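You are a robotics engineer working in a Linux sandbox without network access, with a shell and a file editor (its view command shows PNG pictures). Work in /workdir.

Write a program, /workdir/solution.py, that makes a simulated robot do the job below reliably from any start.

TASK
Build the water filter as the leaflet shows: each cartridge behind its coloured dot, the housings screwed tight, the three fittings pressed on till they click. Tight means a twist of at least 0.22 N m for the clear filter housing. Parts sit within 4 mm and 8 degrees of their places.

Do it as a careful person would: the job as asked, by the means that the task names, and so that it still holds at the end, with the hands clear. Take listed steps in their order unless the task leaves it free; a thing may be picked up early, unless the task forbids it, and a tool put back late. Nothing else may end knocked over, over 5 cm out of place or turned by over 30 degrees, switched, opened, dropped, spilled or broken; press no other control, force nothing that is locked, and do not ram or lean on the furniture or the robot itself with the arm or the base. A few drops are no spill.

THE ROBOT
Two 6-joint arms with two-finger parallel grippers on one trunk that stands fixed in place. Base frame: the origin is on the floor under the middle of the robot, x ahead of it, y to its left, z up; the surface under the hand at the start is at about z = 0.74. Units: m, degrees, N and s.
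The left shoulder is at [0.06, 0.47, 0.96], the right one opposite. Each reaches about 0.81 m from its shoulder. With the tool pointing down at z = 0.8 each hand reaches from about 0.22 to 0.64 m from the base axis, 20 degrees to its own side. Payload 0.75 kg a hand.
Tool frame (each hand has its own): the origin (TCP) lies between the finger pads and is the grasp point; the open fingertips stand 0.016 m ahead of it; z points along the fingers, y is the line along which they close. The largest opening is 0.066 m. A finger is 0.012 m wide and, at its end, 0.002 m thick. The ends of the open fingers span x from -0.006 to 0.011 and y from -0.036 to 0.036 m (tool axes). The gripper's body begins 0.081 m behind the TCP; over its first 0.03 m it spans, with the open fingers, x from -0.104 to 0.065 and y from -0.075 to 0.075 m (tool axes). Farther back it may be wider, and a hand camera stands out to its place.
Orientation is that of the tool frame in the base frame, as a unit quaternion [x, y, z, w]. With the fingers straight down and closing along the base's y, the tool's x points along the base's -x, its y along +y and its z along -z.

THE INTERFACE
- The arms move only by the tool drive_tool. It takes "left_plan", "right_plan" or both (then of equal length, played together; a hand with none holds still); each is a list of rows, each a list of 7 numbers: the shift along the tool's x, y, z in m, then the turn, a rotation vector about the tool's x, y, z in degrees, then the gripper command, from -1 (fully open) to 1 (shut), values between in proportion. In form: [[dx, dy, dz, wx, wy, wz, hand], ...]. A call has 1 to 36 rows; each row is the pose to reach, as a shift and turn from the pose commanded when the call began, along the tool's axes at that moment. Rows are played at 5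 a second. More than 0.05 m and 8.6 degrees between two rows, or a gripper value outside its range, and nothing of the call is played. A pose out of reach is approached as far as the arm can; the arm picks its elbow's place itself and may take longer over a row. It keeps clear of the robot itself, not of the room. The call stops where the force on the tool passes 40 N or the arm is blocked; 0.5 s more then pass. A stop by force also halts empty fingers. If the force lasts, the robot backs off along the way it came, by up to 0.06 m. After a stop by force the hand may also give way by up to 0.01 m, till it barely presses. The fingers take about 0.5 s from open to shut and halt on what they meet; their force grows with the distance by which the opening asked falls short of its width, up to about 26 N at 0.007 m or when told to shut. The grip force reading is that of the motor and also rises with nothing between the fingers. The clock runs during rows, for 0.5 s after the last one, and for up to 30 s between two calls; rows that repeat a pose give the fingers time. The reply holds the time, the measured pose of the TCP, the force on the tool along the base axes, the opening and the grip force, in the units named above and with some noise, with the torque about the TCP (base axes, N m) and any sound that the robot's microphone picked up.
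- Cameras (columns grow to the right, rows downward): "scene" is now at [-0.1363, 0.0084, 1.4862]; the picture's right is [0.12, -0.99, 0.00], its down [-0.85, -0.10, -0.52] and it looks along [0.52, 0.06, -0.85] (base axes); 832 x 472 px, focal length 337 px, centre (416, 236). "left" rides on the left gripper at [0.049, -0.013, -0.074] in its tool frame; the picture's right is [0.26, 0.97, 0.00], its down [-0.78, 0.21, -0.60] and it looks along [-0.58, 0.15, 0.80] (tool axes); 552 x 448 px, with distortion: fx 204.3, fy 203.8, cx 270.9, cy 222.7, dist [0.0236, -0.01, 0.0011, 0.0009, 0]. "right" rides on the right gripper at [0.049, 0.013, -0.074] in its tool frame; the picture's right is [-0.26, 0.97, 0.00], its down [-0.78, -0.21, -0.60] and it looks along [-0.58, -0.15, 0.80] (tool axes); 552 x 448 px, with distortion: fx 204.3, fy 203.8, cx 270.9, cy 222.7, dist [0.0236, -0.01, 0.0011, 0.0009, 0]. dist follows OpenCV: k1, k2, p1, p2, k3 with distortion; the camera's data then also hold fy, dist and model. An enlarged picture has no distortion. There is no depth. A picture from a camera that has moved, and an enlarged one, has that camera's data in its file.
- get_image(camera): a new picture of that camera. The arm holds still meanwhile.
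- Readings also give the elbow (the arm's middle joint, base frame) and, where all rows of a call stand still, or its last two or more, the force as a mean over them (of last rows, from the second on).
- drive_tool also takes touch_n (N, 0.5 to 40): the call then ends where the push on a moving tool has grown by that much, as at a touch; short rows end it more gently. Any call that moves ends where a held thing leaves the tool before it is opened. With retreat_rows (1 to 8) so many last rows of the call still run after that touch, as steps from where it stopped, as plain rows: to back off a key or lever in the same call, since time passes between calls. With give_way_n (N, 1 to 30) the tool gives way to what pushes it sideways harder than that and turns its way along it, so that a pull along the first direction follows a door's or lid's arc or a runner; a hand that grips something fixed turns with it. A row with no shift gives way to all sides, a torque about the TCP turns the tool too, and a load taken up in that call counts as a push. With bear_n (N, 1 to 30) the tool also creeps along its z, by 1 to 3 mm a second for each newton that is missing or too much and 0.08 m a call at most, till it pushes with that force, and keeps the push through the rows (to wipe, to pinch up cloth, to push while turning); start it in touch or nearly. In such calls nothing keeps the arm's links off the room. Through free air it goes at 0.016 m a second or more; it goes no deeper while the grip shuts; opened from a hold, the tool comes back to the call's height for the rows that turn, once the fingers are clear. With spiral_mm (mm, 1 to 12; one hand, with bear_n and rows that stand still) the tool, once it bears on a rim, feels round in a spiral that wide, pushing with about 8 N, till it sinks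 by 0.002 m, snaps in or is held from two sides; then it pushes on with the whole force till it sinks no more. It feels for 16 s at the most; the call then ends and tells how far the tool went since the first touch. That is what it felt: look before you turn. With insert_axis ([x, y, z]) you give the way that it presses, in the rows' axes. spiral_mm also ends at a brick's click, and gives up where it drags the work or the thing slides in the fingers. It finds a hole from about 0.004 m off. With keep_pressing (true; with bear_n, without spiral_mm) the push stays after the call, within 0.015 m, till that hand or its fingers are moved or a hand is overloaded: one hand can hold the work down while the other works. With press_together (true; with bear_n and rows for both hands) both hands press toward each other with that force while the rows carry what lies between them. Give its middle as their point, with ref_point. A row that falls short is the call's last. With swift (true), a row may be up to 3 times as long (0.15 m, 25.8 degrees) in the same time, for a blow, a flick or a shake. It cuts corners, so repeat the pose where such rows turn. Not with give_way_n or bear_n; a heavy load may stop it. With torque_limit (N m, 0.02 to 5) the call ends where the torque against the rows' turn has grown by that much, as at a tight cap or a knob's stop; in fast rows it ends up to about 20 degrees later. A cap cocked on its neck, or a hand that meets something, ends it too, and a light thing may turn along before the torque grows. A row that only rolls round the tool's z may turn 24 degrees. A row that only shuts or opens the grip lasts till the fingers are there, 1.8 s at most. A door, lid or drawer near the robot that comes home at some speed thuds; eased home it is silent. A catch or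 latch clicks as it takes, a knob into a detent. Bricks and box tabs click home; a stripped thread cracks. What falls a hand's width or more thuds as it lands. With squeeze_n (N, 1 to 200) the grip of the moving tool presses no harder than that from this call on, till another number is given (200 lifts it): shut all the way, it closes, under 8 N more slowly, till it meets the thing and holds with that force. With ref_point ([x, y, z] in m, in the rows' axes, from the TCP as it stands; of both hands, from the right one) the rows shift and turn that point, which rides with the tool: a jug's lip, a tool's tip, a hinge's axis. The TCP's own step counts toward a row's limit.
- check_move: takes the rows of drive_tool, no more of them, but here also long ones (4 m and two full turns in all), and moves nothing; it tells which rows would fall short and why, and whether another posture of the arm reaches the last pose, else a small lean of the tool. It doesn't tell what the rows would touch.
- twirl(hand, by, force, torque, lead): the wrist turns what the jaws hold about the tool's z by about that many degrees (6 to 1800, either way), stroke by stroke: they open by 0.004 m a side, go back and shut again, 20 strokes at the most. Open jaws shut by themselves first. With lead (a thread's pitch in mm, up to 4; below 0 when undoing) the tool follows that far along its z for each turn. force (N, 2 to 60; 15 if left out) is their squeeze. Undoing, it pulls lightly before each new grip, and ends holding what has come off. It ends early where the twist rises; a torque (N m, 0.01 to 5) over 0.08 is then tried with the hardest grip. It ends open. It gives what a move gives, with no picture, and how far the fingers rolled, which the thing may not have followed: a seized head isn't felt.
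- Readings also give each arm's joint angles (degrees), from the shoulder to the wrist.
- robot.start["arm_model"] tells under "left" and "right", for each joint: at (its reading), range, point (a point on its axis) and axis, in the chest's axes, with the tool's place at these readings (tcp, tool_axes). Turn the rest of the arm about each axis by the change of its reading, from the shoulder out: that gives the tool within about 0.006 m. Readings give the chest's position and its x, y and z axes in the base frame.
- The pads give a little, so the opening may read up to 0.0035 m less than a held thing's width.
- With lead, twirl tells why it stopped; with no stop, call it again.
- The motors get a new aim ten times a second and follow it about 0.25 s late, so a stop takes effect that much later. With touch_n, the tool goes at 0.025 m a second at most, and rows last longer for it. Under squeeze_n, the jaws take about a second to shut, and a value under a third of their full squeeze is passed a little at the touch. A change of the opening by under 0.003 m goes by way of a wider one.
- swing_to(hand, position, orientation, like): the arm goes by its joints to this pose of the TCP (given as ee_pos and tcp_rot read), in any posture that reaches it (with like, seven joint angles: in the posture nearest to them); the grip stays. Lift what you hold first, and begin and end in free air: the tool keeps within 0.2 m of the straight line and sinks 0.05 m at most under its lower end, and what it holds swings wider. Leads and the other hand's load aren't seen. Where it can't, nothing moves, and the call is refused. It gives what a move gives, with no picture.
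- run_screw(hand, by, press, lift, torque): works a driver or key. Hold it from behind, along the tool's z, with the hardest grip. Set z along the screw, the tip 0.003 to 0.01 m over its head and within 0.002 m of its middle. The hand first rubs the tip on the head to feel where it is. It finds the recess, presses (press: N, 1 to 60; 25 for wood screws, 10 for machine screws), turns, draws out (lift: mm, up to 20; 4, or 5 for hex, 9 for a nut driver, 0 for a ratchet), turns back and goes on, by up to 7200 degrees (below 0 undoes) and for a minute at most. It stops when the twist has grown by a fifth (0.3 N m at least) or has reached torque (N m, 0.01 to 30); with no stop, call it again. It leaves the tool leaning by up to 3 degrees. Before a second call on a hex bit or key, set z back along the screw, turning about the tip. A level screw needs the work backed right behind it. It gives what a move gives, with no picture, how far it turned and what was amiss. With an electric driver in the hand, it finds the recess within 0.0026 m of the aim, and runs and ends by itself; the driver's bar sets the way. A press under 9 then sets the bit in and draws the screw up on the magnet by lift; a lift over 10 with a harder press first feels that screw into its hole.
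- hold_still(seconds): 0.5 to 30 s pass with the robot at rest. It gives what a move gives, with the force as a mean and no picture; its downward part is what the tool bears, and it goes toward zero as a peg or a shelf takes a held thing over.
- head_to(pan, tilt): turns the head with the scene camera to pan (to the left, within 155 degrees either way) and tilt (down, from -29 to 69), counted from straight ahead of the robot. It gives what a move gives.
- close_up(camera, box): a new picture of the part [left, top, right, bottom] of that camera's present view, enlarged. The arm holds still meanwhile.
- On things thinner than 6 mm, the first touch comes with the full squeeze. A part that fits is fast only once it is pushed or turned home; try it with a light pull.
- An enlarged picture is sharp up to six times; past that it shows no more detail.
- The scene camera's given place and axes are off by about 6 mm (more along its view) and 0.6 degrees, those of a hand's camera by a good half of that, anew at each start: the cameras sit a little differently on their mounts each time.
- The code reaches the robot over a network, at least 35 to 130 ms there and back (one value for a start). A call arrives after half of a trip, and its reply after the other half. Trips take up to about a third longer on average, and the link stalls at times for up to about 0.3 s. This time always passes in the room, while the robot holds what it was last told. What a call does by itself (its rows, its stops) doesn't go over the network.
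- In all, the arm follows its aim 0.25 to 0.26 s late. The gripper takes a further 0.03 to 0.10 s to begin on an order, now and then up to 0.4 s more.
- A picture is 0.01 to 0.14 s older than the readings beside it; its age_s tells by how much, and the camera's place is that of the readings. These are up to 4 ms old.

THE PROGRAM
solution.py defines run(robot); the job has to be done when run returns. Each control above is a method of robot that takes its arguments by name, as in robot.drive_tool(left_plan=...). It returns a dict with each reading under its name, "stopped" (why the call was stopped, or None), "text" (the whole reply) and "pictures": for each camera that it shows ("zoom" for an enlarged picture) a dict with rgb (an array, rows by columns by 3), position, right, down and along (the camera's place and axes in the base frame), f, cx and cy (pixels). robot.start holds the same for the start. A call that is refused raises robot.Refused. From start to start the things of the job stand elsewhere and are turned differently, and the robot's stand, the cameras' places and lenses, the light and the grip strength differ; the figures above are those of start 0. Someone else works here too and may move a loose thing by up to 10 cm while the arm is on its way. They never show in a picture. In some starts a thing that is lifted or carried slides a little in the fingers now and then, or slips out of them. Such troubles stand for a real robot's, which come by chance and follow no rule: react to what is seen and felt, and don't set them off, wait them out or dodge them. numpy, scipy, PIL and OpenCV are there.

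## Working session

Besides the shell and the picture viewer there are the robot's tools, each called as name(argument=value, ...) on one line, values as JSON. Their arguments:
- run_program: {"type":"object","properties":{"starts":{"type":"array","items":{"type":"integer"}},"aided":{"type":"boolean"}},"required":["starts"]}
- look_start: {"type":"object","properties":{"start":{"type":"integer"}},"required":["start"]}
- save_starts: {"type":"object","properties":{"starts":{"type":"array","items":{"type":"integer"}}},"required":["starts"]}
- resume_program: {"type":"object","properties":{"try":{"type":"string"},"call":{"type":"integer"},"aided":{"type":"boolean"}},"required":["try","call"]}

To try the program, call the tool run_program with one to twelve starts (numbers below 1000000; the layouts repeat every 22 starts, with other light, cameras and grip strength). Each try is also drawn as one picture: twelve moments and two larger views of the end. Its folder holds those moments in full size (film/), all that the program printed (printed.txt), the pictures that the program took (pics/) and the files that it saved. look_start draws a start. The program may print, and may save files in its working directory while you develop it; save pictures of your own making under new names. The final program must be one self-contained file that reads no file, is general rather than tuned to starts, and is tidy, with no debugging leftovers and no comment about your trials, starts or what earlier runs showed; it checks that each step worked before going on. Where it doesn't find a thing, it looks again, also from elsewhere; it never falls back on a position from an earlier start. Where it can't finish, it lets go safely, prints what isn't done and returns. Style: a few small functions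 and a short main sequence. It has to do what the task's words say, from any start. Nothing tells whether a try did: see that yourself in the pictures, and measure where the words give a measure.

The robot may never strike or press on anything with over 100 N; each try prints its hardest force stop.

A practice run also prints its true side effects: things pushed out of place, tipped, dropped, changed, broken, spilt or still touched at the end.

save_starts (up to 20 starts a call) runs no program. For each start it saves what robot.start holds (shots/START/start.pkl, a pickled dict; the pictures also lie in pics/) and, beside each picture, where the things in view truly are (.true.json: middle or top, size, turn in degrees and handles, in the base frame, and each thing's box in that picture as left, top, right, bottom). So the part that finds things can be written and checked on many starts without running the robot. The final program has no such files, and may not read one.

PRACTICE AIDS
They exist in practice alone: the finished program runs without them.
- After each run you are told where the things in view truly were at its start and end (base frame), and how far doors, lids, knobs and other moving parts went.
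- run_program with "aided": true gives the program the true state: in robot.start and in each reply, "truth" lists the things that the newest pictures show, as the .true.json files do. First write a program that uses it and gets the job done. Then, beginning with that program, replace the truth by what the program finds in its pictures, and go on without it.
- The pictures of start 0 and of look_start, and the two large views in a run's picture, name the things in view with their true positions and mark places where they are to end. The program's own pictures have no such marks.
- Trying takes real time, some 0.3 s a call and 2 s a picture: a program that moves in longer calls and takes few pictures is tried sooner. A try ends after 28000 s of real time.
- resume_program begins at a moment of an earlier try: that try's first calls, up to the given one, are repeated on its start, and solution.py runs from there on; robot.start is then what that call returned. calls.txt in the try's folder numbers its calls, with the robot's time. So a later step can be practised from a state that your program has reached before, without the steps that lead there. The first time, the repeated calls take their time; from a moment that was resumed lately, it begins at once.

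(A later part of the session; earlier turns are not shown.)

```bash
cd /workdir; cat src/50_arm.py src/60_plan.py src/70_bench.py
```

```text
# ---------------------------------------------------------------- arms

UPPER_ARM, FOREARM, HAND = 0.3059, 0.3, 0.2
ELBOW_CRANK = radians([0, -11.31, 11.31, 0, 0, 0])
JOINTS = [0, 1, 3, 4, 5, 6]
OPEN = 0.066
STICKING = 0.016
MOST_LEAD = np.array([[0.025], [0.1]])
FLEX = deviations(1.3, 0.4)


class Setback(Exception):
    """A step did not work; it may after a new look."""


class Arm:
    """An arm whose readings are off by joint offsets and flex, and whose joints stick."""

    def __init__(self, robot, belief, side):
        self.robot, self.belief, self.side = robot, belief, side
        model = robot.start["arm_model"][side]
        self.shoulder = np.add(model["point"][1], robot.start["chest position"])
        self.mirror = np.where([1, 0, 0, 1, 0, 1], -np.sign(self.shoulder[1]), 1)
        self.limits = np.sort((radians(model["range"])[JOINTS].T - ELBOW_CRANK) * self.mirror, axis=0)
        self.limits += radians([[3, 3, 30, 4, 4, 4], [-3, -2, -8, -4, -4, -4]])
        self.offsets = belief.add(np.r_[radians([1.5, 1.5, 1.5, 2, 2, 3.5]), 0.002, 0.002, 0.002])
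        self.flex = belief.add(FLEX)
        self.reading, self.opening, self.lead = None, OPEN, np.zeros((2, 3))
        self.read(robot.start)
        self.command = self.reading
        self.camera = Camera(robot, belief, side, deviations(np.array([3.5, 3.5, 6]), 0.4), self)

    def forward(self, angles):
        azimuth, lean, elbow, *wrist = angles
        T = frame(self.shoulder, UP * azimuth) @ frame(rotvec=(0, lean, 0)) @ frame(UP * UPPER_ARM, (0, elbow, 0))
        return T @ frame(UP * FOREARM, UP * wrist[0]) @ frame(rotvec=(0, wrist[1], 0)) @ frame(UP * HAND, UP * wrist[2])

    def inverse(self, poses, roll=0.0):
        """Joint angles for the poses, stretched out where too far, with the forearm's roll near roll."""
        poses = np.array(poses)
        wrist = poses[:, :3, 3] - HAND * poses[:, :3, 2] - self.shoulder
        span = norm(wrist, axis=1)
        azimuth = np.arctan2(wrist[:, 1], wrist[:, 0])
        elbow = np.arccos(((span ** 2 - UPPER_ARM ** 2 - FOREARM ** 2) / (2 * UPPER_ARM * FOREARM)).clip(-1, 0.98))
        lean = np.arccos(wrist[:, 2] / span) - np.arctan2(FOREARM * np.sin(elbow), UPPER_ARM + FOREARM * np.cos(elbow))
        R = Rotation.from_euler("ZY", np.c_[azimuth, lean + elbow]).inv().as_matrix() @ poses[:, :3, :3]
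        flip = np.where(R[:, 0, 2] * np.cos(roll) + R[:, 1, 2] * np.sin(roll) < 0, -1, 1)
        return np.c_[azimuth, lean, elbow, np.arctan2(flip * R[:, 1, 2], flip * R[:, 0, 2]),
                     flip * np.arccos(R[:, 2, 2].clip(-1, 1)), np.arctan2(flip * R[:, 2, 1], -flip * R[:, 2, 0])]

    def pose(self, x=None):
        """Where the tool truly is."""
        x = self.belief.mean if x is None else x
        return frame(x[self.offsets][6:]) @ twisted(self.forward(self.angles + x[self.offsets][:6]), x[self.flex])

    def angles_for(self, poses, roll=0.0):
        """What the joints read when the tool is truly at these poses."""
        x = self.belief.mean
        return self.inverse(frame(-x[self.offsets][6:]) @ np.array(poses) @ inv(twisted(np.eye(4), x[self.flex])),
                            roll) - x[self.offsets][:6]

    def within_reach(self, pose):
        """The pose, drawn toward the shoulder where it would stretch the arm."""
        wrist = apply(pose, (0, 0, -HAND)) - self.shoulder
        return frame(wrist * (1, 1, 0) * min(np.sqrt(0.57 ** 2 - wrist[2] ** 2) / norm(wrist[:2]) - 1, 0)) @ pose

    def read(self, reply):
        before, self.reply = self.reading, reply
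        self.reading = frame(reply[self.side + "_ee_pos"], Rotation.from_quat(reply[self.side + "_tcp_rot"]).as_rotvec())
        self.angles = self.inverse([self.reading], radians(reply[self.side + "_joint angles"][4]) * self.mirror[3])[0]
        self.width, self.force = reply[self.side + "_gripper_width"], np.array(reply[self.side + "_force"])
        if before is not None:
            keep = np.exp(-norm(difference(self.reading, before) * [4, 4, 4, 1, 1, 1]))
            self.belief.loosen(self.flex, np.diag(FLEX ** 2) * (1 - keep ** 2), keep)

    def order(self, control, **arguments):
        try:
            self.read(getattr(self.robot, control)(**arguments))
        except self.robot.Refused as refusal:
            raise Setback(str(refusal))

    def drive(self, commands, **options):
        """Play commanded poses; tells why it stopped, if it did."""
        for first in range(0, len(commands), 36):
            twists = [difference(pose, self.command) for pose in commands[first:first + 36]]
            rows = [[*t[:3].tolist(), *np.degrees(t[3:]).tolist(), 1 - 2 * self.opening / OPEN] for t in twists]
            self.order("drive_tool", **{self.side + "_plan": rows}, **options)
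            if self.reply["stopped"] or "bear_n" in options:
                self.command = self.reading
                return self.reply["stopped"]
            if "out of reach" in self.reply["text"]:
                self.command = self.aim(self.pose())
                return None
            self.command = twisted(self.command, twists[-1])

    def aim(self, pose):
        """The command that brings the tool to a true pose from above."""
        reading = self.forward(self.angles_for([pose], self.angles[3])[0])
        return twisted(reading, (self.lead @ reading[:3, :3]).ravel())

    def lag(self):
        """The shift and turn by which the tool trails its command, in the room's axes."""
        return difference(self.command, self.reading).reshape(2, 3) @ self.reading[:3, :3].T

    def follow(self, poses, step=0.025, **options):
        stops = [self.command] + [self.aim(pose) for pose in poses]
        return self.drive([T for a, b in zip(stops, stops[1:]) for T in line(a, b, step)], **options)

    def lift(self, height, step, back=UP):
        self.follow([frame(back * (height + STICKING)) @ self.pose()], step)

    def lower(self, pose, point=PINCH, tolerance=0.015, back=UP):
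        """Come down on a pose, where the joints' friction acts alike each time, till the point is over its place."""
        for attempt in range(7):
            rise = max(STICKING + 0.008 - (self.pose() - pose)[:3, 3] @ back * 2.5, 0)
            if self.follow([frame(back * rise) @ pose, pose] if rise > 0.003 else [pose], 0.012):
                raise Setback("the hand met something on its way down")
            self.lead = (self.lead + (self.lag() - self.lead) * (0.5 if attempt else 0.8)).clip(-MOST_LEAD, MOST_LEAD)
            off = apply(self.pose(), point) - apply(pose, point)
            miss = norm(off - 0.7 * back * (off @ back))
            if miss < tolerance * (1 + 0.1 * attempt):
                return
        if miss > tolerance + 0.004:
            raise Setback("the hand does not get where it should")

    def bear(self, force, rows=6, **options):
        """Creep straight down till the tool pushes with that force; tells whether something clicked."""
        self.drive([self.command] * rows, bear_n=force, insert_axis=(-UP @ self.pose()[:3, :3]).tolist(), **options)
        return "snap" in self.reply["text"] or "click" in self.reply["text"]

    def swing(self, angles):
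        """Go to these joint angles, in rows if the arm finds no way of its own."""
        pose = self.forward(angles)
        like = np.insert(np.degrees(angles * self.mirror + ELBOW_CRANK), 2, 0)
        try:
            self.order("swing_to", hand=self.side, position=pose[:3, 3].tolist(), like=like.tolist(),
                       orientation=Rotation.from_matrix(pose[:3, :3]).as_quat().tolist())
            self.command = self.reading if self.reply["stopped"] else pose
        except Setback:
            stops = [self.command] + [self.forward(between) for between in np.linspace(self.angles, angles, 13)[1:]]
            self.drive([T for a, b in zip(stops, stops[1:]) for T in line(a, b, 0.03)])
        if self.reply["stopped"]:
            raise Setback(self.reply["stopped"])

    def grip(self, opening, **options):
        self.opening = float(np.clip(opening, 0, OPEN))
        self.drive([self.command], **options)

# ---------------------------------------------------------------- planning

CRUISE = TABLE + 0.2
TRUNK_FRONT = 0.585
OTHER_KIT = -0.37
TILTS, AZIMUTHS = radians(np.arange(0, 61, 5)), radians(np.arange(0, 360, 10))
Grasp = namedtuple("Grasp", "arm tilt azimuth turn")
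Move = namedtuple("Move", "cost grasp part seat")
Seat = namedtuple("Seat", "shape host at yaw entry clearance force lean", defaults=[0, 0, 0, 0])


def hand_points(opening):
    """Points on the hand's surface, but for the very fingertips."""
    finger = np.array([(x, y, z) for z in np.arange(-0.07, 0.01, 0.013) for y in (0.003, min(0.04, 0.01 - 0.55 * z))
                       for x in (0.011 - 0.22 * z, 0.002, -0.007 + 0.37 * z)]) + (0, opening / 2, 0)
    boxes = [np.array(np.meshgrid(*[np.linspace(a, b, int((b - a) / 0.024) + 2) for a, b in box.reshape(3, 2)])).reshape(3, -1).T
             for box in HAND_BOXES]
    return np.vstack([finger, finger * (1, -1, 1), *boxes])


def gap_to_cylinders(points, cylinders):
    x, y, z = np.moveaxis(points, -1, 0).astype(np.float32, order="C")
    gap = np.ones_like(x)
    for u, v, radius, bottom, top in np.float32(cylinders):
        gap = np.minimum(gap, np.maximum(np.sqrt((x - u) ** 2 + (y - v) ** 2) - radius, np.maximum(z - top, bottom - z)))
    return gap


def gap_to_fixtures(points, bench, base):
    """The gap to the table, the slab, the two leaflets and the other kit."""
    x, y, z = np.moveaxis(apply(inv(bench), points), -1, 0)
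    leaflets = np.max([0.08 + 0.3 * z - x, z - 0.3, np.minimum(abs(y) - 0.2, y + 0.41)], axis=0)
    slab = (abs(apply(inv(base), points)) - SLAB).max(-1)
    return np.min([leaflets, np.maximum(y - OTHER_KIT, z - 0.03), slab + 0.008, z + 0.008], axis=0)


def crowding(gap):
    return np.where(gap < 0.004, np.inf, (np.maximum(0.025 - gap, 0) / 0.01) ** 2)


def grasp_poses(foot, shape, azimuths=AZIMUTHS, tilts=TILTS):
    """The tool's poses, by tilt and azimuth, that pinch a part whose foot is there."""
    poses = []
    for tilt in tilts:
        tip = (FINGER[0] - PINCH) @ (np.sin(tilt), 0, np.cos(tilt))
        point = foot + UP * max(shape.grip_height, tip - 0.001)
        poses.append([tool_pose(point, azimuth, tilt) @ frame(-PINCH) for azimuth in azimuths])
    return np.array(poses)


def carried(poses, points):
    return points @ poses[..., :3, :3].swapaxes(-1, -2) + poses[..., None, :3, 3]


def opening_for(shape):
    return min(OPEN, shape.grip_width + 0.022)


def strain(arm, poses, lift, cruise):
    """The cost of working between these poses and lift above them, and of getting there; endless where the arm cannot."""
    low = angles = arm.angles_for(poses)
    cost = (radians(35) / low[:, 2]) ** 3 + (low[:, 2] / radians(130)) ** 8
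    for height in sorted([0, lift, cruise / 2, cruise]):
        angles = arm.angles_for(raised(poses, height), angles[:, 3])
        margin = np.minimum(angles - arm.limits[0], arm.limits[1] - angles) + np.eye(6)[2] * (height > lift)
        margin, bend = margin.min(1), angles[:, 4] * np.sign(low[:, 4])
        cost += np.where((margin < 0) | (bend < radians(10)), np.inf, np.exp(-margin / 0.12) + np.exp(1 - bend / 0.25)) / 2
    wrist = raised(poses, cruise)[:, :3] @ (0, 0, -HAND, 1)
    cost += np.where(norm(wrist - arm.shoulder, axis=1) > 0.63, np.inf, 0)
    cost += crowding(poses[:, :3] @ (0, 0, -0.07, 1) @ (1, 0, 0.4) - TRUNK_FRONT)
    return cost + 0.7 * (low[:, 3] ** 2 + (low[:, 5] / 1.5) ** 2) * (1 - 0.7 * (low[:, 4] > 0.9))


def own_costs(shape):
    """The cost of each tilt and azimuth. A nozzle or neck must point out between the fingers, ahead or straight back,
    unless the fingers lean far enough to reach in under the neck."""
    tilts = TILTS[:, None]
    room = np.where((tilts > radians(38)) & (shape is SPOUT), radians(51) + tilts, radians(15.5) + 0.3 * tilts)
    aside = abs(wrapped(AZIMUTHS)) % (np.pi - 0.01) / room * bool(shape.tubes)
    return tilts / 0.3 + np.where(aside > 1, np.inf, 3 * aside ** 4)


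def way_back(tool, shape):
    """The way on which an open hand leaves a part, and comes to it: upward, but along itself from under the spout's neck."""
    return -tool[:3, 2] if shape is SPOUT else UP


def steps_of(angle):
    return int(round(angle / AZIMUTHS[1])) % len(AZIMUTHS)


def carry_costs(source, own, yaw, target):
    """The cost of a carry between two stations, by arm, tilt, azimuth and the part's turn."""
    count = np.arange(len(AZIMUTHS))
    return (source + np.roll(own, steps_of(yaw), 1))[..., None] + target[:, :, (count[:, None] + count) % len(count)]


def cheapest(costs, arms, turn=None):
    """The least of such costs and its grasp, for any turn or for the one given."""
    costs = costs if turn is None else costs[..., [steps_of(turn)]]
    arm, tilt, azimuth, steps = np.unravel_index(costs.argmin(), costs.shape)
    return costs.min(), Grasp(arms[arm], TILTS[tilt], AZIMUTHS[azimuth], AZIMUTHS[steps] if turn is None else turn)


# ---------------------------------------------------------------- the bench

UPRIGHT = np.array([1, 1, 0, 0, 0, 1])
ANYWHERE, THIS_KIT, WELL_WITHIN = np.array([[(-0.29, 0.27), (-0.46, 0.37)], [(-0.25, 0.19), (-0.35, 0.335)],
                                            [(-0.19, 0.06), (-0.32, 0.26)]])
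BASE_SHIFTS = [deviations(0.6, 0.25) * UPRIGHT, deviations(4, 2) * UPRIGHT]


class Bench:
    """The robot and all that it knows of the things before it."""

    def __init__(self, robot):
        self.robot, self.belief = robot, Belief()
        self.arms = [Arm(robot, self.belief, side) for side in ("left", "right")]
        self.head = Camera(robot, self.belief, "scene", deviations(np.array([5, 5, 9]), 0.6))
        self.base = Thing(self.belief, BASE)
        self.parts = [Thing(self.belief, shape) for shape in [RING, CAP, HOUSING] * 3 + CARTRIDGES + [ELBOW, KNOB, SPOUT]]
        self.origin, self.dots, self.refuted = None, np.zeros((3, 3)), []

    def held(self, arm):
        return [part for part in self.parts if part.carrier is arm]

    def known(self):
        return [thing for thing in [self.base] + self.parts if thing.anchor is not None]

    def loose(self):
        return [part for part in self.parts if part.anchor is not None and not part.carrier]

    def missing(self, shape):
        return [part for part in self.parts if part.shape is shape and part.anchor is None]

    def refute(self, part):
        """Forget a part that is not where it seemed to be, and ask more of the next sighting there."""
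        self.refuted.append(part.foot())
        part.forget()

    def doubt(self, spot):
        return 1.15 ** sum(norm(spot - other) < 0.03 for other in self.refuted)

    def cylinders(self, without=()):
        return np.vstack([thing.shape.cylinders(thing.pose()) for thing in self.known() if thing not in without] + [np.zeros((0, 5))])

    def blockers(self, thing=None):
        """The cylinders that may hide a thing."""
        rings = [part for part in self.known() if part.shape is RING]
        host = [thing.carrier] if thing and thing.shape is CAP else []
        held = [placed(BEADS, ring.pose()) for ring in rings if ring.carrier in self.arms and ring is not thing]
        return np.vstack([self.cylinders([thing] + host + rings)] + held) + (0, 0, 0.001, 0.001, 0)

    def model(self, picture, thing):
        """The edge model of a thing together with the parts that are seated on it."""
        members = [(thing, np.eye(4))] + [(part, part.local()) for part in self.parts if part.carrier is thing and part.seated]
        models = [(visible_edges(picture, member.shape, self.blockers(member)), T) for member, T in members]
        return lambda eye, pose: np.vstack([moved_edges(partial(model, pose=pose @ T), T, eye) for model, T in models])

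    def gap(self, points, without=()):
        gap = gap_to_cylinders(points, self.cylinders(without))
        return gap if self.origin is None else np.minimum(gap, gap_to_fixtures(points, self.origin, self.base.pose()))

    def spots(self, step, room, area=ANYWHERE, without=()):
        """Places on the table with that much room around them."""
        spots = apply(self.origin, np.mgrid[slice(*area[0], step), slice(*area[1], step), :1].reshape(3, -1).T)
        fixtures = gap_to_fixtures(spots + UP * 0.1, self.origin, raised(self.base.pose(), 0.1)) - 0.008
        return spots[np.minimum(gap_to_cylinders(spots, self.cylinders(without)), fixtures) > room]

    def look(self, camera, thing, picture=None):
        """Fit the thing in a picture and learn from it; tells whether it was there."""
        picture = picture or camera.picture(apply(thing.pose(), thing.shape.hull))
        picture.pose = camera.pose()
        return self.observe(camera, picture, thing, self.model(picture, thing))

    def observe(self, camera, picture, body, model):
        spread, gain = self.belief.spread(lambda x: picture.pose @ inv(camera.pose(x)) @ body.pose(x), deviations(0.25, 0.12))
        found = fit(picture, model, body.pose(), spread)
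        if found.quality > SEEN:
            self.belief.learn(gain, found)
        return found.quality > SEEN

    def look_for(self, camera, thing, *spreads, picture=None):
        """Look at a thing that may have moved by one of these spreads, the least that explains the picture."""
        margin = np.r_[np.eye(3), -np.eye(3)][:, None] * spreads[-1][:3]
        picture = picture or camera.picture((apply(thing.pose(), thing.shape.hull) + margin).reshape(-1, 3))
        for spread in spreads:
            thing.loosen(spread)
            if self.look(camera, thing, picture):
                return True
        return False

    def station_costs(self, part, foot, lift, lean=0):
        """The cost, by arm, tilt and azimuth, of gripping the part with its foot there."""
        grips, worst = grasp_poses(foot, part.shape, tilts=TILTS + lean).reshape(-1, 4, 4), 0
        for poses in [grips, grips @ frame((0, 0, -0.1))] if part.shape is SPOUT else [grips]:
            costs = np.array([strain(arm, poses, lift, CRUISE - foot[2]) for arm in self.arms])
            able = np.isfinite(costs).any(0)
            costs[:, able] += crowding(self.gap(carried(poses[able], hand_points(opening_for(part.shape))), [part]).min(1))
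            worst, lift = np.maximum(worst, costs), 0
        return worst.reshape(2, len(TILTS), -1)

    def travel(self, arm, pose):
        """Go up, across by the joints at a safe height, and down to the pose."""
        held = self.held(arm)
        points = np.vstack([hand_points(arm.width), FINGER] + [apply(part.local(), part.shape.hull) for part in held])
        ends = [raised(T, max(CRUISE - apply(T, points)[:, 2].min(), 0)) for T in (arm.pose(), pose)]
        arm.follow([raised(ends[0], STICKING)])
        roll = arm.angles_for([pose])[0, 3]
        for back in np.arange(0, 0.2, 0.04):
            stops = [arm.angles_for([frame((-k, 0, 0.7 * k)) @ T], roll)[0].clip(*arm.limits)
                     for T, k, roll in ((ends[0], back, arm.angles[3]), (ends[1], back, roll), (ends[1], 0, roll))]
            path = np.array([arm.forward(angles) for angles in np.linspace(stops[0], stops[1], 12)])
            if self.gap(carried(path, points), held).min() > 0.02:
                break
        for angles in stops if back else stops[2:]:
            arm.swing(angles)
        arm.lead = arm.lag()
        arm.lower(pose)

    def park(self, arms=None):
        for arm in arms or self.arms:
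            pose = tool_pose(arm.shoulder + (0.2, 0, 0.1), 0, 0)
            if norm(difference(arm.pose(), pose)) > 0.15:
                self.travel(arm, pose)
```

```bash
cd /workdir; cat src/75_survey.py src/80_handle.py src/90_run.py; cat dev/h.py; cat mk.sh
```

```text
# ---------------------------------------------------------------- looking about

HAND_VIEWS = [(-0.1, 0.1, 50), (0.0, 0.33, -90), (-0.2, 0.25, 0), (-0.15, 0.08, -20)]


def find_base(bench):
    head, base = bench.head, bench.base
    spots = np.mgrid[0.3:0.8:0.004, -0.35:0.35:0.004, TABLE:1].reshape(3, -1).T
    for pan in (0, 15, -15):
        bench.robot.head_to(pan=pan, tilt=45)
        head.mount(bench.robot.get_image(camera="scene"))
        picture = head.picture(spots)
        for yaw in radians([0, 6, -6, 12, -12]):
            for spot in likely_spots(picture, BASE, spots, 2, yaw):
                base.put(frame(spot, UP * yaw), deviations(15, 3) * UPRIGHT)
                if read_base(bench, head):
                    bench.origin = base.pose() if bench.origin is None else bench.origin
                    return
    raise Setback("the filter base is not to be seen")


def read_base(bench, camera):
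    """Look at the base, take the camera's white from it, and read its dots."""
    picture = camera.picture(apply(bench.base.pose(), BASE.hull))
    if not bench.look(camera, bench.base, picture):
        return False
    picture.pose = camera.pose()
    picture.white = camera.white = picture.colour_at(apply(bench.base.pose(), BASE.skin))
    dots = apply(bench.base.pose(), DOTS)
    seen = ~hidden_by(dots[:, 1], picture.pose[:3, 3], bench.blockers(bench.base))
    bench.dots += np.array([picture.likeness(dots, colour).mean(1) * seen for colour in DOT_COLOURS]).T
    return True


def cartridge_order(bench):
    """The cartridge for each boss, by the dots."""
    orders = sorted(permutations(range(3)), key=lambda order: -bench.dots[range(3), order].sum())
    if bench.dots[range(3), orders[0]].sum() - bench.dots[range(3), orders[1]].sum() < 0.3:
        raise Setback("the coloured dots cannot be read")
    return [CARTRIDGES[k] for k in orders[0]]


def calibrate(bench, arm):
    """Learn where the hand's camera and joints truly are, from the fingers and from the base."""
    side = np.sign(arm.shoulder[1])
    for first, shift, turn, tilt in ((True, (-0.1, 0.08, 0.23), 0, 15), (False, (-0.06, 0.04, 0.22), 30, 30)):
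        place = bench.base.pose()[:3, 3] + np.multiply(shift, (1, side, 1))
        bearing = np.arctan2(*(place - arm.shoulder)[1::-1])
        bench.travel(arm, arm.within_reach(tool_pose(place, bearing + radians(turn) * side, radians(tilt))))
        for opening in (0.025, OPEN) if first else ():
            arm.grip(opening)
            arm.grip(opening)
            edges = finger_edges(arm.width)
            bench.observe(arm.camera, arm.camera.picture(apply(arm.pose(), edges[:, :3]), True), arm, lambda *_: edges)
        read_base(bench, arm.camera)
    bench.park()


def survey(bench, camera):
    """Check the loose parts' places on the table, and look for those that are missing, in this kit's area first."""
    table = bench.spots(0.05, 0)
    picture = camera.picture(np.vstack([table, table + 0.1 * UP]))
    eye = picture.pose[:3, 3]
    for part in [] if camera.arm else bench.loose():
        if not hidden_by(apply(part.pose(), part.shape.skin), eye, bench.blockers(part)).any():
            pose = aligned(picture, part.shape, part.foot(), [yaw_of(part.pose())])
            if judge(picture, part.shape, pose, bench.blockers(part))[0] < 0.8 * part.sureness:
                part.forget()
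    for (area, least), shape in product([(THIS_KIT, SURE), (ANYWHERE, 1.2 * SURE)], EASIEST_FIRST):
        if bench.missing(shape):
            spots = bench.spots(0.003, shape.radius - 0.004, area)
            in_view = ~hidden_by(spots + shape.skin[-1, 2] * UP, eye, bench.blockers()) | (shape is RING)
            identify(bench, camera, picture, shape, spots[in_view], least)


def identify(bench, camera, overview, shape, spots, least):
    """Put missing parts of this shape at the spots where the overview, and then a closer look, surely show them."""
    yaws = radians(np.arange(0, 360, 5)) if shape.tubes else [0]

    def judged(picture, spot):
        return judge(picture, shape, aligned(picture, shape, spot, yaws), bench.blockers())

    hints = [judged(overview, spot) for spot in likely_spots(overview, shape, spots, len(bench.missing(shape)) + 3)]
    for hint, pose in sorted(hints, key=lambda pair: -pair[0]):
        spot, missing = pose[:3, 3], bench.missing(shape)
        if missing and hint > 0.7 * least * bench.doubt(spot) and gap_to_cylinders(spot, bench.cylinders()) > shape.radius - 0.005:
            sureness, pose = judged(camera.picture(np.vstack([apply(frame(spot, UP * yaw), shape.hull) for yaw in yaws])), spot)
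            if sureness > least * bench.doubt(spot):
                missing[0].put(pose, shape.leeway((4, 4, 0), 0, 6))
                missing[0].sureness = hint


def find(bench, shape):
    """The loose parts of this shape, looked for from the head and, if need be, from the hands."""
    def found():
        return [part for part in bench.known() if part.shape is shape and not part.seated]

    def complete():
        return found() and all(part.anchor is not None for part in bench.parts if part.shape.height > 0.05)

    bench.park()
    survey(bench, bench.head)
    for arm in bench.arms:
        side = np.sign(arm.shoulder[1])
        for x, y, azimuth in HAND_VIEWS:
            if not complete():
                view = tool_pose(apply(bench.origin, (x, y * side, 0.26)), radians(azimuth) * side, 0)
                bench.travel(arm, arm.within_reach(view))
                bench.look(arm.camera, bench.base)
                survey(bench, arm.camera)
        bench.park()
    if not found():
        raise Setback(f"no {shape.name} is to be seen")
    return found()


# ---------------------------------------------------------------- handling parts

TIGHT, PITCH = 0.3, 0.002
ON_THREAD, SCREWED_HOME = 0.0395, 0.034
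AWKWARD = 14
LEAN, SLANT = radians(10), 4.5


def seat_pose(seat):
    return (seat.host.pose() if seat.host else np.eye(4)) @ frame(seat.at, UP * (seat.yaw or 0))


def plan(bench, parts, seat):
    """The next move toward filling the seat: straight there, to a spot to be gripped anew, or a neighbour out of the way."""
    goal, own = seat_pose(seat), own_costs(seat.shape)
    sources = {part: bench.station_costs(part, part.foot(), 0.05) for part in parts}
    target = bench.station_costs(parts[0], goal[:3, 3], seat.clearance + 0.02, seat.lean)

    def last_leg(pose, source):
        turn = None if seat.yaw is None else yaw_of(goal) - yaw_of(pose)
        return cheapest(carry_costs(source, own, yaw_of(pose), target), bench.arms, turn)

    moves = [Move(*last_leg(part.pose(), sources[part]), part, seat) for part in parts]
    part = min(parts, key=lambda part: (sources[part] + TILTS[:, None]).min())
    if min(move.cost for move in moves) > AWKWARD:
        moves += stopovers(bench, part, lambda pose, stop: last_leg(pose, stop)[0] + 4)
    if min(move.cost for move in moves) > 2 * AWKWARD:
        moves = clearings(bench, part, part.foot() if sources[part].min() >= target.min() else goal[:3, 3]) or moves
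    move = min(moves, key=lambda move: move.cost)
    if not np.isfinite(move.cost):
        raise Setback(f"no way is found to carry the {seat.shape.name}")
    return move


def stopovers(bench, part, cost_after):
    """The moves that put the part down elsewhere on the table."""
    moves, yaw = [], yaw_of(part.pose())
    source, own = bench.station_costs(part, part.foot(), 0.05), own_costs(part.shape)
    for spot in free_spots(bench, part) if np.isfinite(source).any() else ():
        stop = bench.station_costs(part, spot, 0.05)
        costs = carry_costs(source, own, yaw, stop)
        for turn in AZIMUTHS[::2] if part.shape.tubes else [None]:
            cost, grasp = cheapest(costs, bench.arms, turn)
            pose = frame(spot, UP * (yaw + grasp.turn))
            if np.isfinite(cost) and bench.gap(apply(raised(pose, 0.02), part.shape.hull), [part]).min() > 0.015:
                moves.append(Move(cost + cost_after(pose, stop), grasp, part, Seat(part.shape, None, spot, yaw_of(pose))))
    return moves


def clearings(bench, part, place):
    """The moves that take the most hindering neighbour away from a place, and not next to other things."""
    others = [other for other in bench.loose() if other is not part]
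    for neighbour in sorted(others, key=lambda other: norm((other.foot() - place)[:2]) - other.shape.height)[:3]:
        shunned = [place] * 5 + [thing.foot() for thing in bench.known() if thing is not neighbour]
        moves = stopovers(bench, neighbour, lambda pose, _: 12 * np.exp(-norm((shunned - pose[:3, 3])[:, :2], axis=1) / 0.06).sum())
        if moves:
            return moves


def free_spots(bench, part):
    """The roomiest places to put a part down."""
    spots = bench.spots(0.01, part.shape.radius + 0.015, WELL_WITHIN, [part])
    return peaks(spots, bench.gap(spots + UP * 0.005, [part]) + bench.gap(spots + UP * 0.09, [part]), 0.045, 20, 0)


def pick(bench, part, grasp):
    arm, shape = grasp.arm, part.shape
    aside = grasp.azimuth - AZIMUTHS[steps_of(yaw_of(part.pose()))]
    back = way_back(tool_pose(0, grasp.azimuth, grasp.tilt), shape)

    def above(height):
        return grasp_poses(part.foot() + back * height, shape, [yaw_of(part.pose()) + aside], [grasp.tilt])[0, 0]

    top, flat = shape.height - shape.grip_height, shape.height < 0.015
    arm.opening = opening_for(shape)
    bench.travel(arm, above(top + 0.045))
    for height, tolerance in ((min(top + 0.012, 0.03), 0.003), (0.004 * flat, 0.0012)):
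        if not bench.look_for(arm.camera, part, shape.leeway((2, 2, 0), 0, 6), shape.leeway((6, 6, 0), 0, 10)):
            bench.refute(part)
            raise Setback(f"the {shape.name} is not where it was")
        arm.lower(above(height), PINCH, tolerance, back)
    if flat:
        arm.bear(1)
    arm.grip(0)
    nudge = shape.leeway((1.5, 1.5, 0.3), 0.7, 3)
    if abs(arm.width + 0.001 - shape.grip_width) > 0.003 or not bench.look_for(arm.camera, part, nudge, 3 * nudge):
        raise Setback(f"the {shape.name} is not in the fingers")
    part.hand_to(arm)
    arm.lift(0.02, 0.01)


def check_hold(bench, part, picture=None):
    """See how the part lies in the fingers now, as it may have slid."""
    arm, slide = part.carrier, part.shape.leeway((1, 1, 1), 1.5, 1.5)
    if arm.width < part.shape.grip_width - 0.006 or not bench.look_for(arm.camera, part, slide, 4 * slide, 8 * slide, picture=picture):
        raise Setback(f"the {part.shape.name} has slipped")


def look_at_seat(bench, part, seat, scope):
    """In one picture, see the held part and what lies within the scope's points."""
    camera = part.carrier.camera
    picture = camera.picture(np.vstack([apply(part.pose(), part.shape.hull), scope]))
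    check_hold(bench, part, picture)
    if seat.host is not bench.base:
        bench.look_for(camera, seat.host, seat.host.shape.leeway((0.2, 0.2, 0), 0.3, 0), picture=picture)
    return bench.look_for(camera, bench.base, *BASE_SHIFTS, picture=picture)


def insert(bench, part, seat, yaw):
    """Bring the held part over its seat and press it in; tells whether it went home.
    A part that leans comes in at a slant, so that its low side hooks over the seat first."""
    arm, local, dip = part.carrier, frame(seat.at, UP * yaw), seat.shape.radius * seat.lean
    back = UP - SLANT * seat.lean * np.cross((seat.host.pose() @ local @ inv(part.local()))[:3, 1], UP)

    def above(height):
        level = frame(back * (height - seat.entry) + UP * seat.entry) @ seat.host.pose() @ local
        return level @ frame(rotvec=-seat.lean * part.local()[1, :3]) @ inv(part.local())

    def home():
        return abs(part.pose() - seat.host.pose() @ local)[2, 3] < 0.0035

    bench.travel(arm, above(seat.clearance + 0.022))
    if not look_at_seat(bench, part, seat, apply(bench.base.pose(), BASE.hull)):
        raise Setback("the filter base is not where it was")
    if seat.clearance > 0.1:
        arm.lower(above(seat.clearance + 0.006), part.local()[:3, 3], 0.002)
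        arm.lower(above(seat.clearance - 0.03))
    arm.lower(above(seat.entry + dip + 0.009), part.local()[:3, 3], back=unit(back))
    look_at_seat(bench, part, seat, apply(seat.host.pose() @ local, part.shape.hull))
    arm.lower(above(seat.entry + dip + 0.004), part.local()[:3, 3], 0.001, unit(back))
    if seat.lean:
        arm.follow([above(seat.entry - dip - 0.002)], 0.004)
    if seat.shape.name in STUBS:
        return arm.bear(seat.force, spiral_mm=4) or home() and arm.bear(2 * seat.force)
    arm.bear(3, 10)
    if not home():
        arm.bear(seat.force, spiral_mm=4)
    return home()


def let_go(arm, part, carrier):
    arm.grip(opening_for(part.shape))
    part.hand_to(carrier)
    arm.lift(part.shape.height - part.shape.grip_height + 0.02, 0.008, way_back(arm.pose(), part.shape))


def set_down(bench, part, pose):
    arm = part.carrier
    bench.travel(arm, raised(pose, 0.03) @ inv(part.local()))
    check_hold(bench, part)
    arm.lower(raised(pose, 0.005) @ inv(part.local()), part.local()[:3, 3], 0.003)
    arm.bear(2)
    foot, yaw = part.pose()[:3, 3], yaw_of(part.pose())
    let_go(arm, part, None)
    part.put(frame((*foot[:2], TABLE), UP * yaw), part.shape.leeway((3, 3, 0), 0, 4))


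def mount(bench, part, grasp, seat):
    """Put the held part on its seat, let go, and see that it sits there."""
    arm, yaw = grasp.arm, yaw_of(part.pose()) + grasp.turn - yaw_of(seat.host.pose()) if seat.yaw is None else seat.yaw
    if not any(insert(bench, part, seat, yaw) for _ in range(3)):
        raise Setback(f"the {part.shape.name} does not go home")
    let_go(arm, part, seat.host)
    place, play = frame(seat.at, UP * yaw), part.shape.leeway((0.7, 0.7, 1), 1, 6)
    part.put(place, 0 * play, seat.host)
    bench.look_for(arm.camera, bench.base, 2 * BASE_SHIFTS[0], BASE_SHIFTS[1])
    if not bench.look_for(arm.camera, part, play, 4 * play):
        bench.park()
        if not bench.look(bench.head, part):
            part.forget()
            raise Setback(f"the {part.shape.name} is not on its seat")
    miss = difference(part.local(), place)
    if norm(miss[:3]) > 0.004 or norm(miss[3:]) > radians(6):
        raise Setback(f"the {part.shape.name} does not sit right")
    part.put(place, part.shape.leeway((0.4, 0.4, 0.4), 0.4, 0), seat.host)
    part.seated = True


def plan_strokes(bench, housing):
    """The arm, the tilt and the azimuths, clockwise from above, of the best strokes round a housing."""
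    costs, options = bench.station_costs(housing, housing.foot(), 0.02) + TILTS[:, None] / 0.3, []
    for count in range(3, 11):
        window = np.array([np.roll(costs, k, 2) for k in range(count + 1)])
        cost, grasp = cheapest((window.mean(0) + 40 / count)[..., None], bench.arms)
        options.append((cost, grasp.arm, grasp.tilt, grasp.azimuth - AZIMUTHS[:count + 1]))
    cost, *best = min(options, key=lambda option: option[0])
    if not np.isfinite(cost):
        raise Setback("there is no room to turn the housing")
    return best


def stroke(arm, axis, angle):
    """Grip, turn clockwise about the upright axis till the twist is tight, and open; tells the turn and the stop."""
    arm.grip(0)
    start = arm.pose()
    turns = np.linspace(0, -angle, int(angle / radians(5)) + 1)[1:]
    stopped = arm.follow([frame(axis, UP * turn) @ frame(-axis) @ start for turn in turns], 0.04, torque_limit=TIGHT)
    turned = wrapped(yaw_of(start) - yaw_of(arm.pose()))
    arm.grip(OPEN)
    return turned, stopped


def screw(bench, housing):
    arm, tilt, azimuths = plan_strokes(bench, housing)

    def grips(height):
        return raised(grasp_poses(housing.foot(), HOUSING, azimuths, [tilt])[0], height)

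    arm.opening = OPEN
    bench.park()
    bench.travel(arm, grips(0.04)[0])
    stalls = 0
    for _ in range(60):
        bench.base.loosen(deviations(1, 0.4) * UPRIGHT)
        bench.look(arm.camera, housing)
        arm.lower(grips(0)[0], PINCH, 0.002)
        turned, stopped = stroke(arm, housing.foot(), azimuths[0] - azimuths[-1])
        housing.anchor[2, 3] = max(housing.anchor[2, 3] - PITCH * turned / (2 * np.pi), SCREWED_HOME)
        arm.follow(grips(0.022)[max(steps_of(turned + 0.2) - 1, 0)::-1], 0.04)
        stalls = stalls + 1 if stopped and turned < radians(15) else 0
        if stalls == 2:
            return
    raise Setback("the housing does not come tight")


# ---------------------------------------------------------------- the job

def put_aside(bench, part, rank):
    """Put a held part down on the table, at the handiest place or the next handiest."""
    arm, options = part.carrier, []
    tilt = min(steps_of(2 * np.arccos(-part.local()[2, 2])), len(TILTS) - 1)
    for spot in free_spots(bench, part):
        costs = bench.station_costs(part, spot, 0.05)[bench.arms.index(arm), tilt]
        turn = AZIMUTHS[costs.argmin()] - yaw_of(arm.pose())
        options.append((costs.min() + 10 * norm(spot - part.foot()), frame(spot, UP * (yaw_of(part.pose()) + turn))))
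    set_down(bench, part, sorted(options, key=lambda option: option[0])[min(rank, len(options) - 1)][1])


def recover(bench):
    """After a setback: put down what is held, and take the hands clear."""
    for arm, attempt in product(bench.arms, range(3)):
        try:
            for part in bench.held(arm):
                if arm.width < part.shape.grip_width - 0.006:
                    part.forget()
                elif attempt < 2:
                    put_aside(bench, part, attempt)
                else:
                    part.forget()
                    for _ in range(3):
                        arm.bear(2, 25)
            if arm.opening < OPEN:
                arm.grip(OPEN)
            bench.park([arm])
        except Setback as trouble:
            print("setback:", trouble)


def install(bench, seat):
    """Get a part of the seat's shape onto the seat, in several tries if need be."""
    for _ in range(10):
        try:
            move = plan(bench, find(bench, seat.shape), seat)
            pick(bench, move.part, move.grasp)
            if move.seat is seat:
                mount(bench, move.part, move.grasp, seat)
                return move.part
            set_down(bench, move.part, seat_pose(move.seat))
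        except Setback as trouble:
            print("setback:", trouble)
            recover(bench)
            bench.base.loosen(BASE_SHIFTS[1])
            if not read_base(bench, bench.head):
                find_base(bench)
    raise Setback(f"the {seat.shape.name} is not in place")


def build(bench):
    base, bosses = bench.base, [1, 0, 2]
    for k in bosses:
        install(bench, Seat(RING, base, (*BOSSES[k], 0.028), None, 0.015, 0.027, 3, LEAN))
    order = cartridge_order(bench)
    cartridges = [install(bench, Seat(order[k], base, (*BOSSES[k], 0.0435), None, 0.0115, 0.012, 6)) for k in bosses]
    for cartridge in cartridges:
        install(bench, Seat(CAP, cartridge, (0, 0, 0.0943), None, 0.006, 0.006, 6))
    for k in bosses:
        screw(bench, install(bench, Seat(HOUSING, base, (*BOSSES[k], ON_THREAD), None, 0.0035, 0.111, 6)))
    for shape, yaw in ((ELBOW, np.pi / 2), (KNOB, None), (SPOUT, -np.pi / 2)):
        install(bench, Seat(shape, base, (*STUBS[shape.name], 0.028), yaw, 0.012, 0.012, 12))


def run(robot):
    bench = Bench(robot)
    try:
        bench.park()
        find_base(bench)
        for arm in bench.arms:
            calibrate(bench, arm)
        build(bench)
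        print("The water filter is built.")
    except Setback as trouble:
        print("Not done:", trouble)
    recover(bench)

# ---- experiment helpers
import pickle, time
from PIL import Image
np.set_printoptions(precision=2, suppress=True, linewidth=170)
def mm(v): return np.round(np.array(v) * ([1000] * 3 + [57.3] * 3)[:len(v)], 1)
def draw(pic, model, pose, name):
    px, n, c, _ = linearise(pic, model, pose, np.eye(6)[:, :1]); im = pic.rgb.copy(); im[pic.usable == 0] *= 0.8; im[pic.usable == 0, 2] += 30
    im = im.clip(0, 255).astype(np.uint8)
    if len(px):
        o, s = pic.nearest_edges(px, n, c, 2)
        for p, oo, ss in zip(px, o, s): cv2.circle(im, tuple(np.round(p).astype(int).tolist()), 1, (0, 220, 0) if abs(oo) < 1 and ss > .3 else (255, 0, 255), -1)
    Image.fromarray(im).save(name, quality=88)
def extra(r): return [l[:250] for l in r['text'].split('\n') if not l.startswith(('clock', 'left_', 'right_', 'chest', 'head pan', 'left joints', 'right joints', 'truth'))]
import traceback, base64, zlib
FILE = []; FITS = []; MOVES = []; N = [0, 0, 0]; LAST = {}
def log(*a):
    if not FILE: FILE.append(open('log.txt', 'w'))
    print('#%d' % N[1], *a, file=FILE[0], flush=True)
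def brief(a, tag=''):
    r = a.reply; log(tag, 't%.0f' % r['clock'], mm(a.pose()[:3, 3]), 'F', r[a.side + '_force'], 'M', r[a.side + '_moment'], 'w', a.width, extra(r))
class Spy:
    def __init__(s, robot): s.robot = robot; s.start = robot.start; s.Refused = robot.Refused
    def __getattr__(s, name):
        def call(**kw):
            N[1] += 1; r = getattr(s.robot, name)(**kw); LAST['r'] = r
            if kw.get('camera') == 'scene' and 'truth' in r: LAST['truth'] = r['truth']
            e = [l for l in extra(r) if not l.startswith('stops so far')]
            if e and name not in ('close_up', 'get_image'): log('   ', name, [l.replace('; the commanded pose is now the measured one', ' C=M').replace('approached as far as the arm can', '').replace('it sank and bears again, or is held from two sides', 'sank')[:150] for l in e])
            return r
        return call
_fit = fit
def fit(picture, model, pose, spread):
    f = _fit(picture, model, pose, spread); LAST['f'] = f, spread; return f
_observe = Bench.observe
def observe(self, camera, picture, body, model):
    before = body.pose(); ok = _observe(self, camera, picture, body, model); f, spread = LAST['f']; N[0] += 1
    name = body.shape.name if hasattr(body, 'shape') else 'fingers'
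    draw(picture, model, f.pose, 'fit%03d_%s.jpg' % (N[0], name.replace(' ', '_')))
    FITS.append(dict(n=N[0], call=N[1], name=name, cam=picture.pose, f=picture.focal, c=picture.centre, usable=np.packbits(picture.usable), prior=before, pose=f.pose, spread=spread, q=f.quality, count=f.count, camera=camera.name, hand=camera.arm.pose() if camera.arm else None))
    log('  fit%d' % N[0], camera.name, name, 'OK' if ok else 'BAD', 'q%.2f' % f.quality, 'n%d' % f.count, 'chi%.1f' % norm(f.unknowns), mm(difference(f.pose, before)))
    return ok
Bench.observe = observe
_lower = Arm.lower
def lower(self, pose, point=PINCH, tolerance=0.015, back=UP):
    n = N[1]; _lower(self, pose, point, tolerance, back); miss = apply(self.pose(), point) - apply(pose, point)
    MOVES.append(dict(call=N[1], n=N[1] - n, miss=miss, tol=tolerance, angles=self.angles))
    if tolerance < 0.0015 or N[1] - n > 6: log('  lower x%d' % (N[1] - n), mm(miss), np.degrees(self.angles).round())
Arm.lower = lower
def dump(): pickle.dump((FITS, MOVES), open('log.pkl', 'wb'))
def truth_text(T, names, every=False): return [(t['name'][:5], *t['centre'], t['yaw'], t['tilt']) for t in T if any(n in t['name'] for n in names) and (every or t['foot_top_z'][0] > 0.745 or t['tilt'] or 'base' in t['name'])]
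def show(robot, *names):
    if 'truth' in LAST: log('  truth', truth_text(robot.get_image(camera='scene')['truth'], names))
def hook(name, before=None, after=None, owner=None):
    old = getattr(owner, name) if owner else globals()[name]
    def new(*a, **k):
        if before: before(*a)
        r = old(*a, **k)
        if after: after(r, *a)
        return r
    setattr(owner, name, new) if owner else globals().__setitem__(name, new)
def print(*a, **k):
    import builtins; builtins.print(*a, **k)
    if 'file' not in k: log('PRINT', *a)
def logged(name):
    old = globals()[name]
    def new(*a):
        t = time.time(); r = old(*a); LAST[name] = r, time.time() - t; return r
    globals()[name] = new
_cheapest = cheapest
def plan_after(r, b, parts, seat):
    cost, g, part, goal = r; c = b.station_costs(part, part.foot(), 0.05)[b.arms.index(g.arm), steps_of(g.tilt * 2), steps_of(g.azimuth)]
    log('PLAN', part.shape.name, 'direct' if goal is seat else 'RELAY %s' % mm(goal.at), g.arm.side, np.degrees(g[1:]).round(), mm(part.foot()), 'pick cost %.1f of %.1f' % (c, cost))
hook('plan', after=plan_after)
hook('pick', after=lambda r, b, p, g: log('in hand', mm(apply(p.local(), (0, 0, p.shape.grip_height))), g.arm.width))
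def bear_before(a, force, *r):
    for p in LAST['b'].held(a): log('  bear', force, 'foot in base', mm(apply(inv(LAST['b'].base.pose()), p.pose()[:3, 3])))
def bear_after(r, a, force, *x):
    for p in LAST['b'].held(a): log('  sunk', mm(apply(inv(LAST['b'].base.pose()), p.pose()[:3, 3])), a.force, a.width)
hook('bear', bear_before, bear_after, Arm)
hook('put', before=lambda p, anchor, spread, carrier=None: carrier and log('  sits', mm(difference(p.local(), anchor))), owner=Thing)
hook('forget', before=lambda p: log('FORGET', p.shape.name, mm(p.pose()[:3, 3])), owner=Thing)
hook('judge', after=lambda r, pic, sh, pose, bl: (r[0] < 0.32 or pic.focal > 1100) and log('  judge', sh.name, '%.2f' % r[0], mm(r[1][:2, 3]), '%.0f' % np.degrees(yaw_of(r[1])), 'f%d' % pic.focal))
hook('plan_strokes', after=lambda r, b, h: log('STROKES', r[0].side, np.degrees(r[1]).round(), np.degrees(r[2][[0, -1]]).round()))
def stroke_after(r, a, axis, angle):
    LAST['turn'] = LAST.get('turn', 0) + np.degrees(r[0]); T = truth_text(a.robot.get_image(camera='scene')['truth'], ['housing', 'base']) if 'truth' in LAST and WATCH else ''
    log('  stroke %.0f sum %.0f' % (np.degrees(r[0]), LAST['turn']), bool(r[1]), T and [t[1:] for t in T if t[0] == 'water' or norm(np.array(t[1:3]) - axis[:2]) < .03])
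hook('stroke', after=stroke_after)
hook('cartridge_order', before=lambda b: log('DOTS', *b.dots))
WATCH = False; STATE = None; DONE = []
def save_state(b):
    things = [b.base] + b.parts; owners = things + b.arms
    start = dict(b.start0, pictures={k: dict(v, rgb=np.zeros(v['rgb'].shape, np.uint8)) for k, v in b.start0['pictures'].items()}, truth=None)
    s = dict(start=start, mean=b.belief.mean, cov=b.belief.covariance, done=list(DONE), origin=b.origin, dots=b.dots, call=N[1],
             things=[(t.anchor, owners.index(t.carrier) if t.carrier else None, t.seated, t.sureness) for t in things], arms=[(a.lead, a.opening, a.command) for a in b.arms],
             cams=[(c.given, c.white, dict(c.lens, rgb=np.zeros(c.lens['rgb'].shape, np.uint8))) for c in [b.head] + [a.camera for a in b.arms]])
    open('state%02d_call%d.txt' % (len(DONE), N[1]), 'w').write('STATE = %r\n' % base64.b64encode(zlib.compress(pickle.dumps(s))))
def restore(robot):
    s = pickle.loads(zlib.decompress(base64.b64decode(STATE))); now = robot.start; robot.start = s['start']; b = Bench(robot); things = [b.base] + b.parts; owners = things + b.arms
    for a, v in zip(b.arms, s['arms']): a.read(now); a.lead, a.opening, a.command = v
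    b.belief.mean, b.belief.covariance, b.origin, b.dots = s['mean'], s['cov'], s['origin'], s['dots']
    for t, (anchor, k, seated, sure) in zip(things, s['things']): t.anchor, t.carrier, t.seated, t.sureness = anchor, None if k is None else owners[k], seated, sure
    for c, v in zip([b.head] + [a.camera for a in b.arms], s['cams']): c.given, c.white, c.lens = v
    LAST['skip'] = s['done']; N[1] = s['call']; return b
def step(name):
    old = globals()[name]
    def new(b, what):
        if len(DONE) < len(LAST.get('skip', [])): DONE.append(LAST['skip'][len(DONE)]); return DONE[-1] is not None and b.parts[DONE[-1]]
        if len(DONE) >= STOP: raise Setback('dev stop')
        save_state(b); LAST['turn'] = 0; log('STEP', len(DONE), name, what.shape.name, 'real %.0f s' % (time.time() - LAST['t0'])); r = old(b, what); DONE.append(r and b.parts.index(r)); dump(); show(b.robot, what.shape.name, 'base'); return r
    globals()[name] = new
STOP = 99; step('install'); step('screw')
def init_after(r, b, robot): LAST['b'] = b; b.start0 = robot.start
hook('__init__', after=init_after, owner=Bench)
_run = run
def run(robot):
    LAST['t0'] = time.time()
    try:
        if STATE:
            b = restore(Spy(robot))
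            try: build(b)
            except Setback as e: print('Not done:', e)
            recover(b)
        else: _run(Spy(robot))
    except Exception: log(traceback.format_exc()); raise
    finally: dump(); log('END real %.0f s' % (time.time() - LAST['t0']), 'began %.0f' % (LAST['t0'] % 100000), 'cpu %.0f' % time.process_time())
#!/bin/sh
cat src/*.py dev/h.py "$@" > solution.py && python3 -m py_compile solution.py
```

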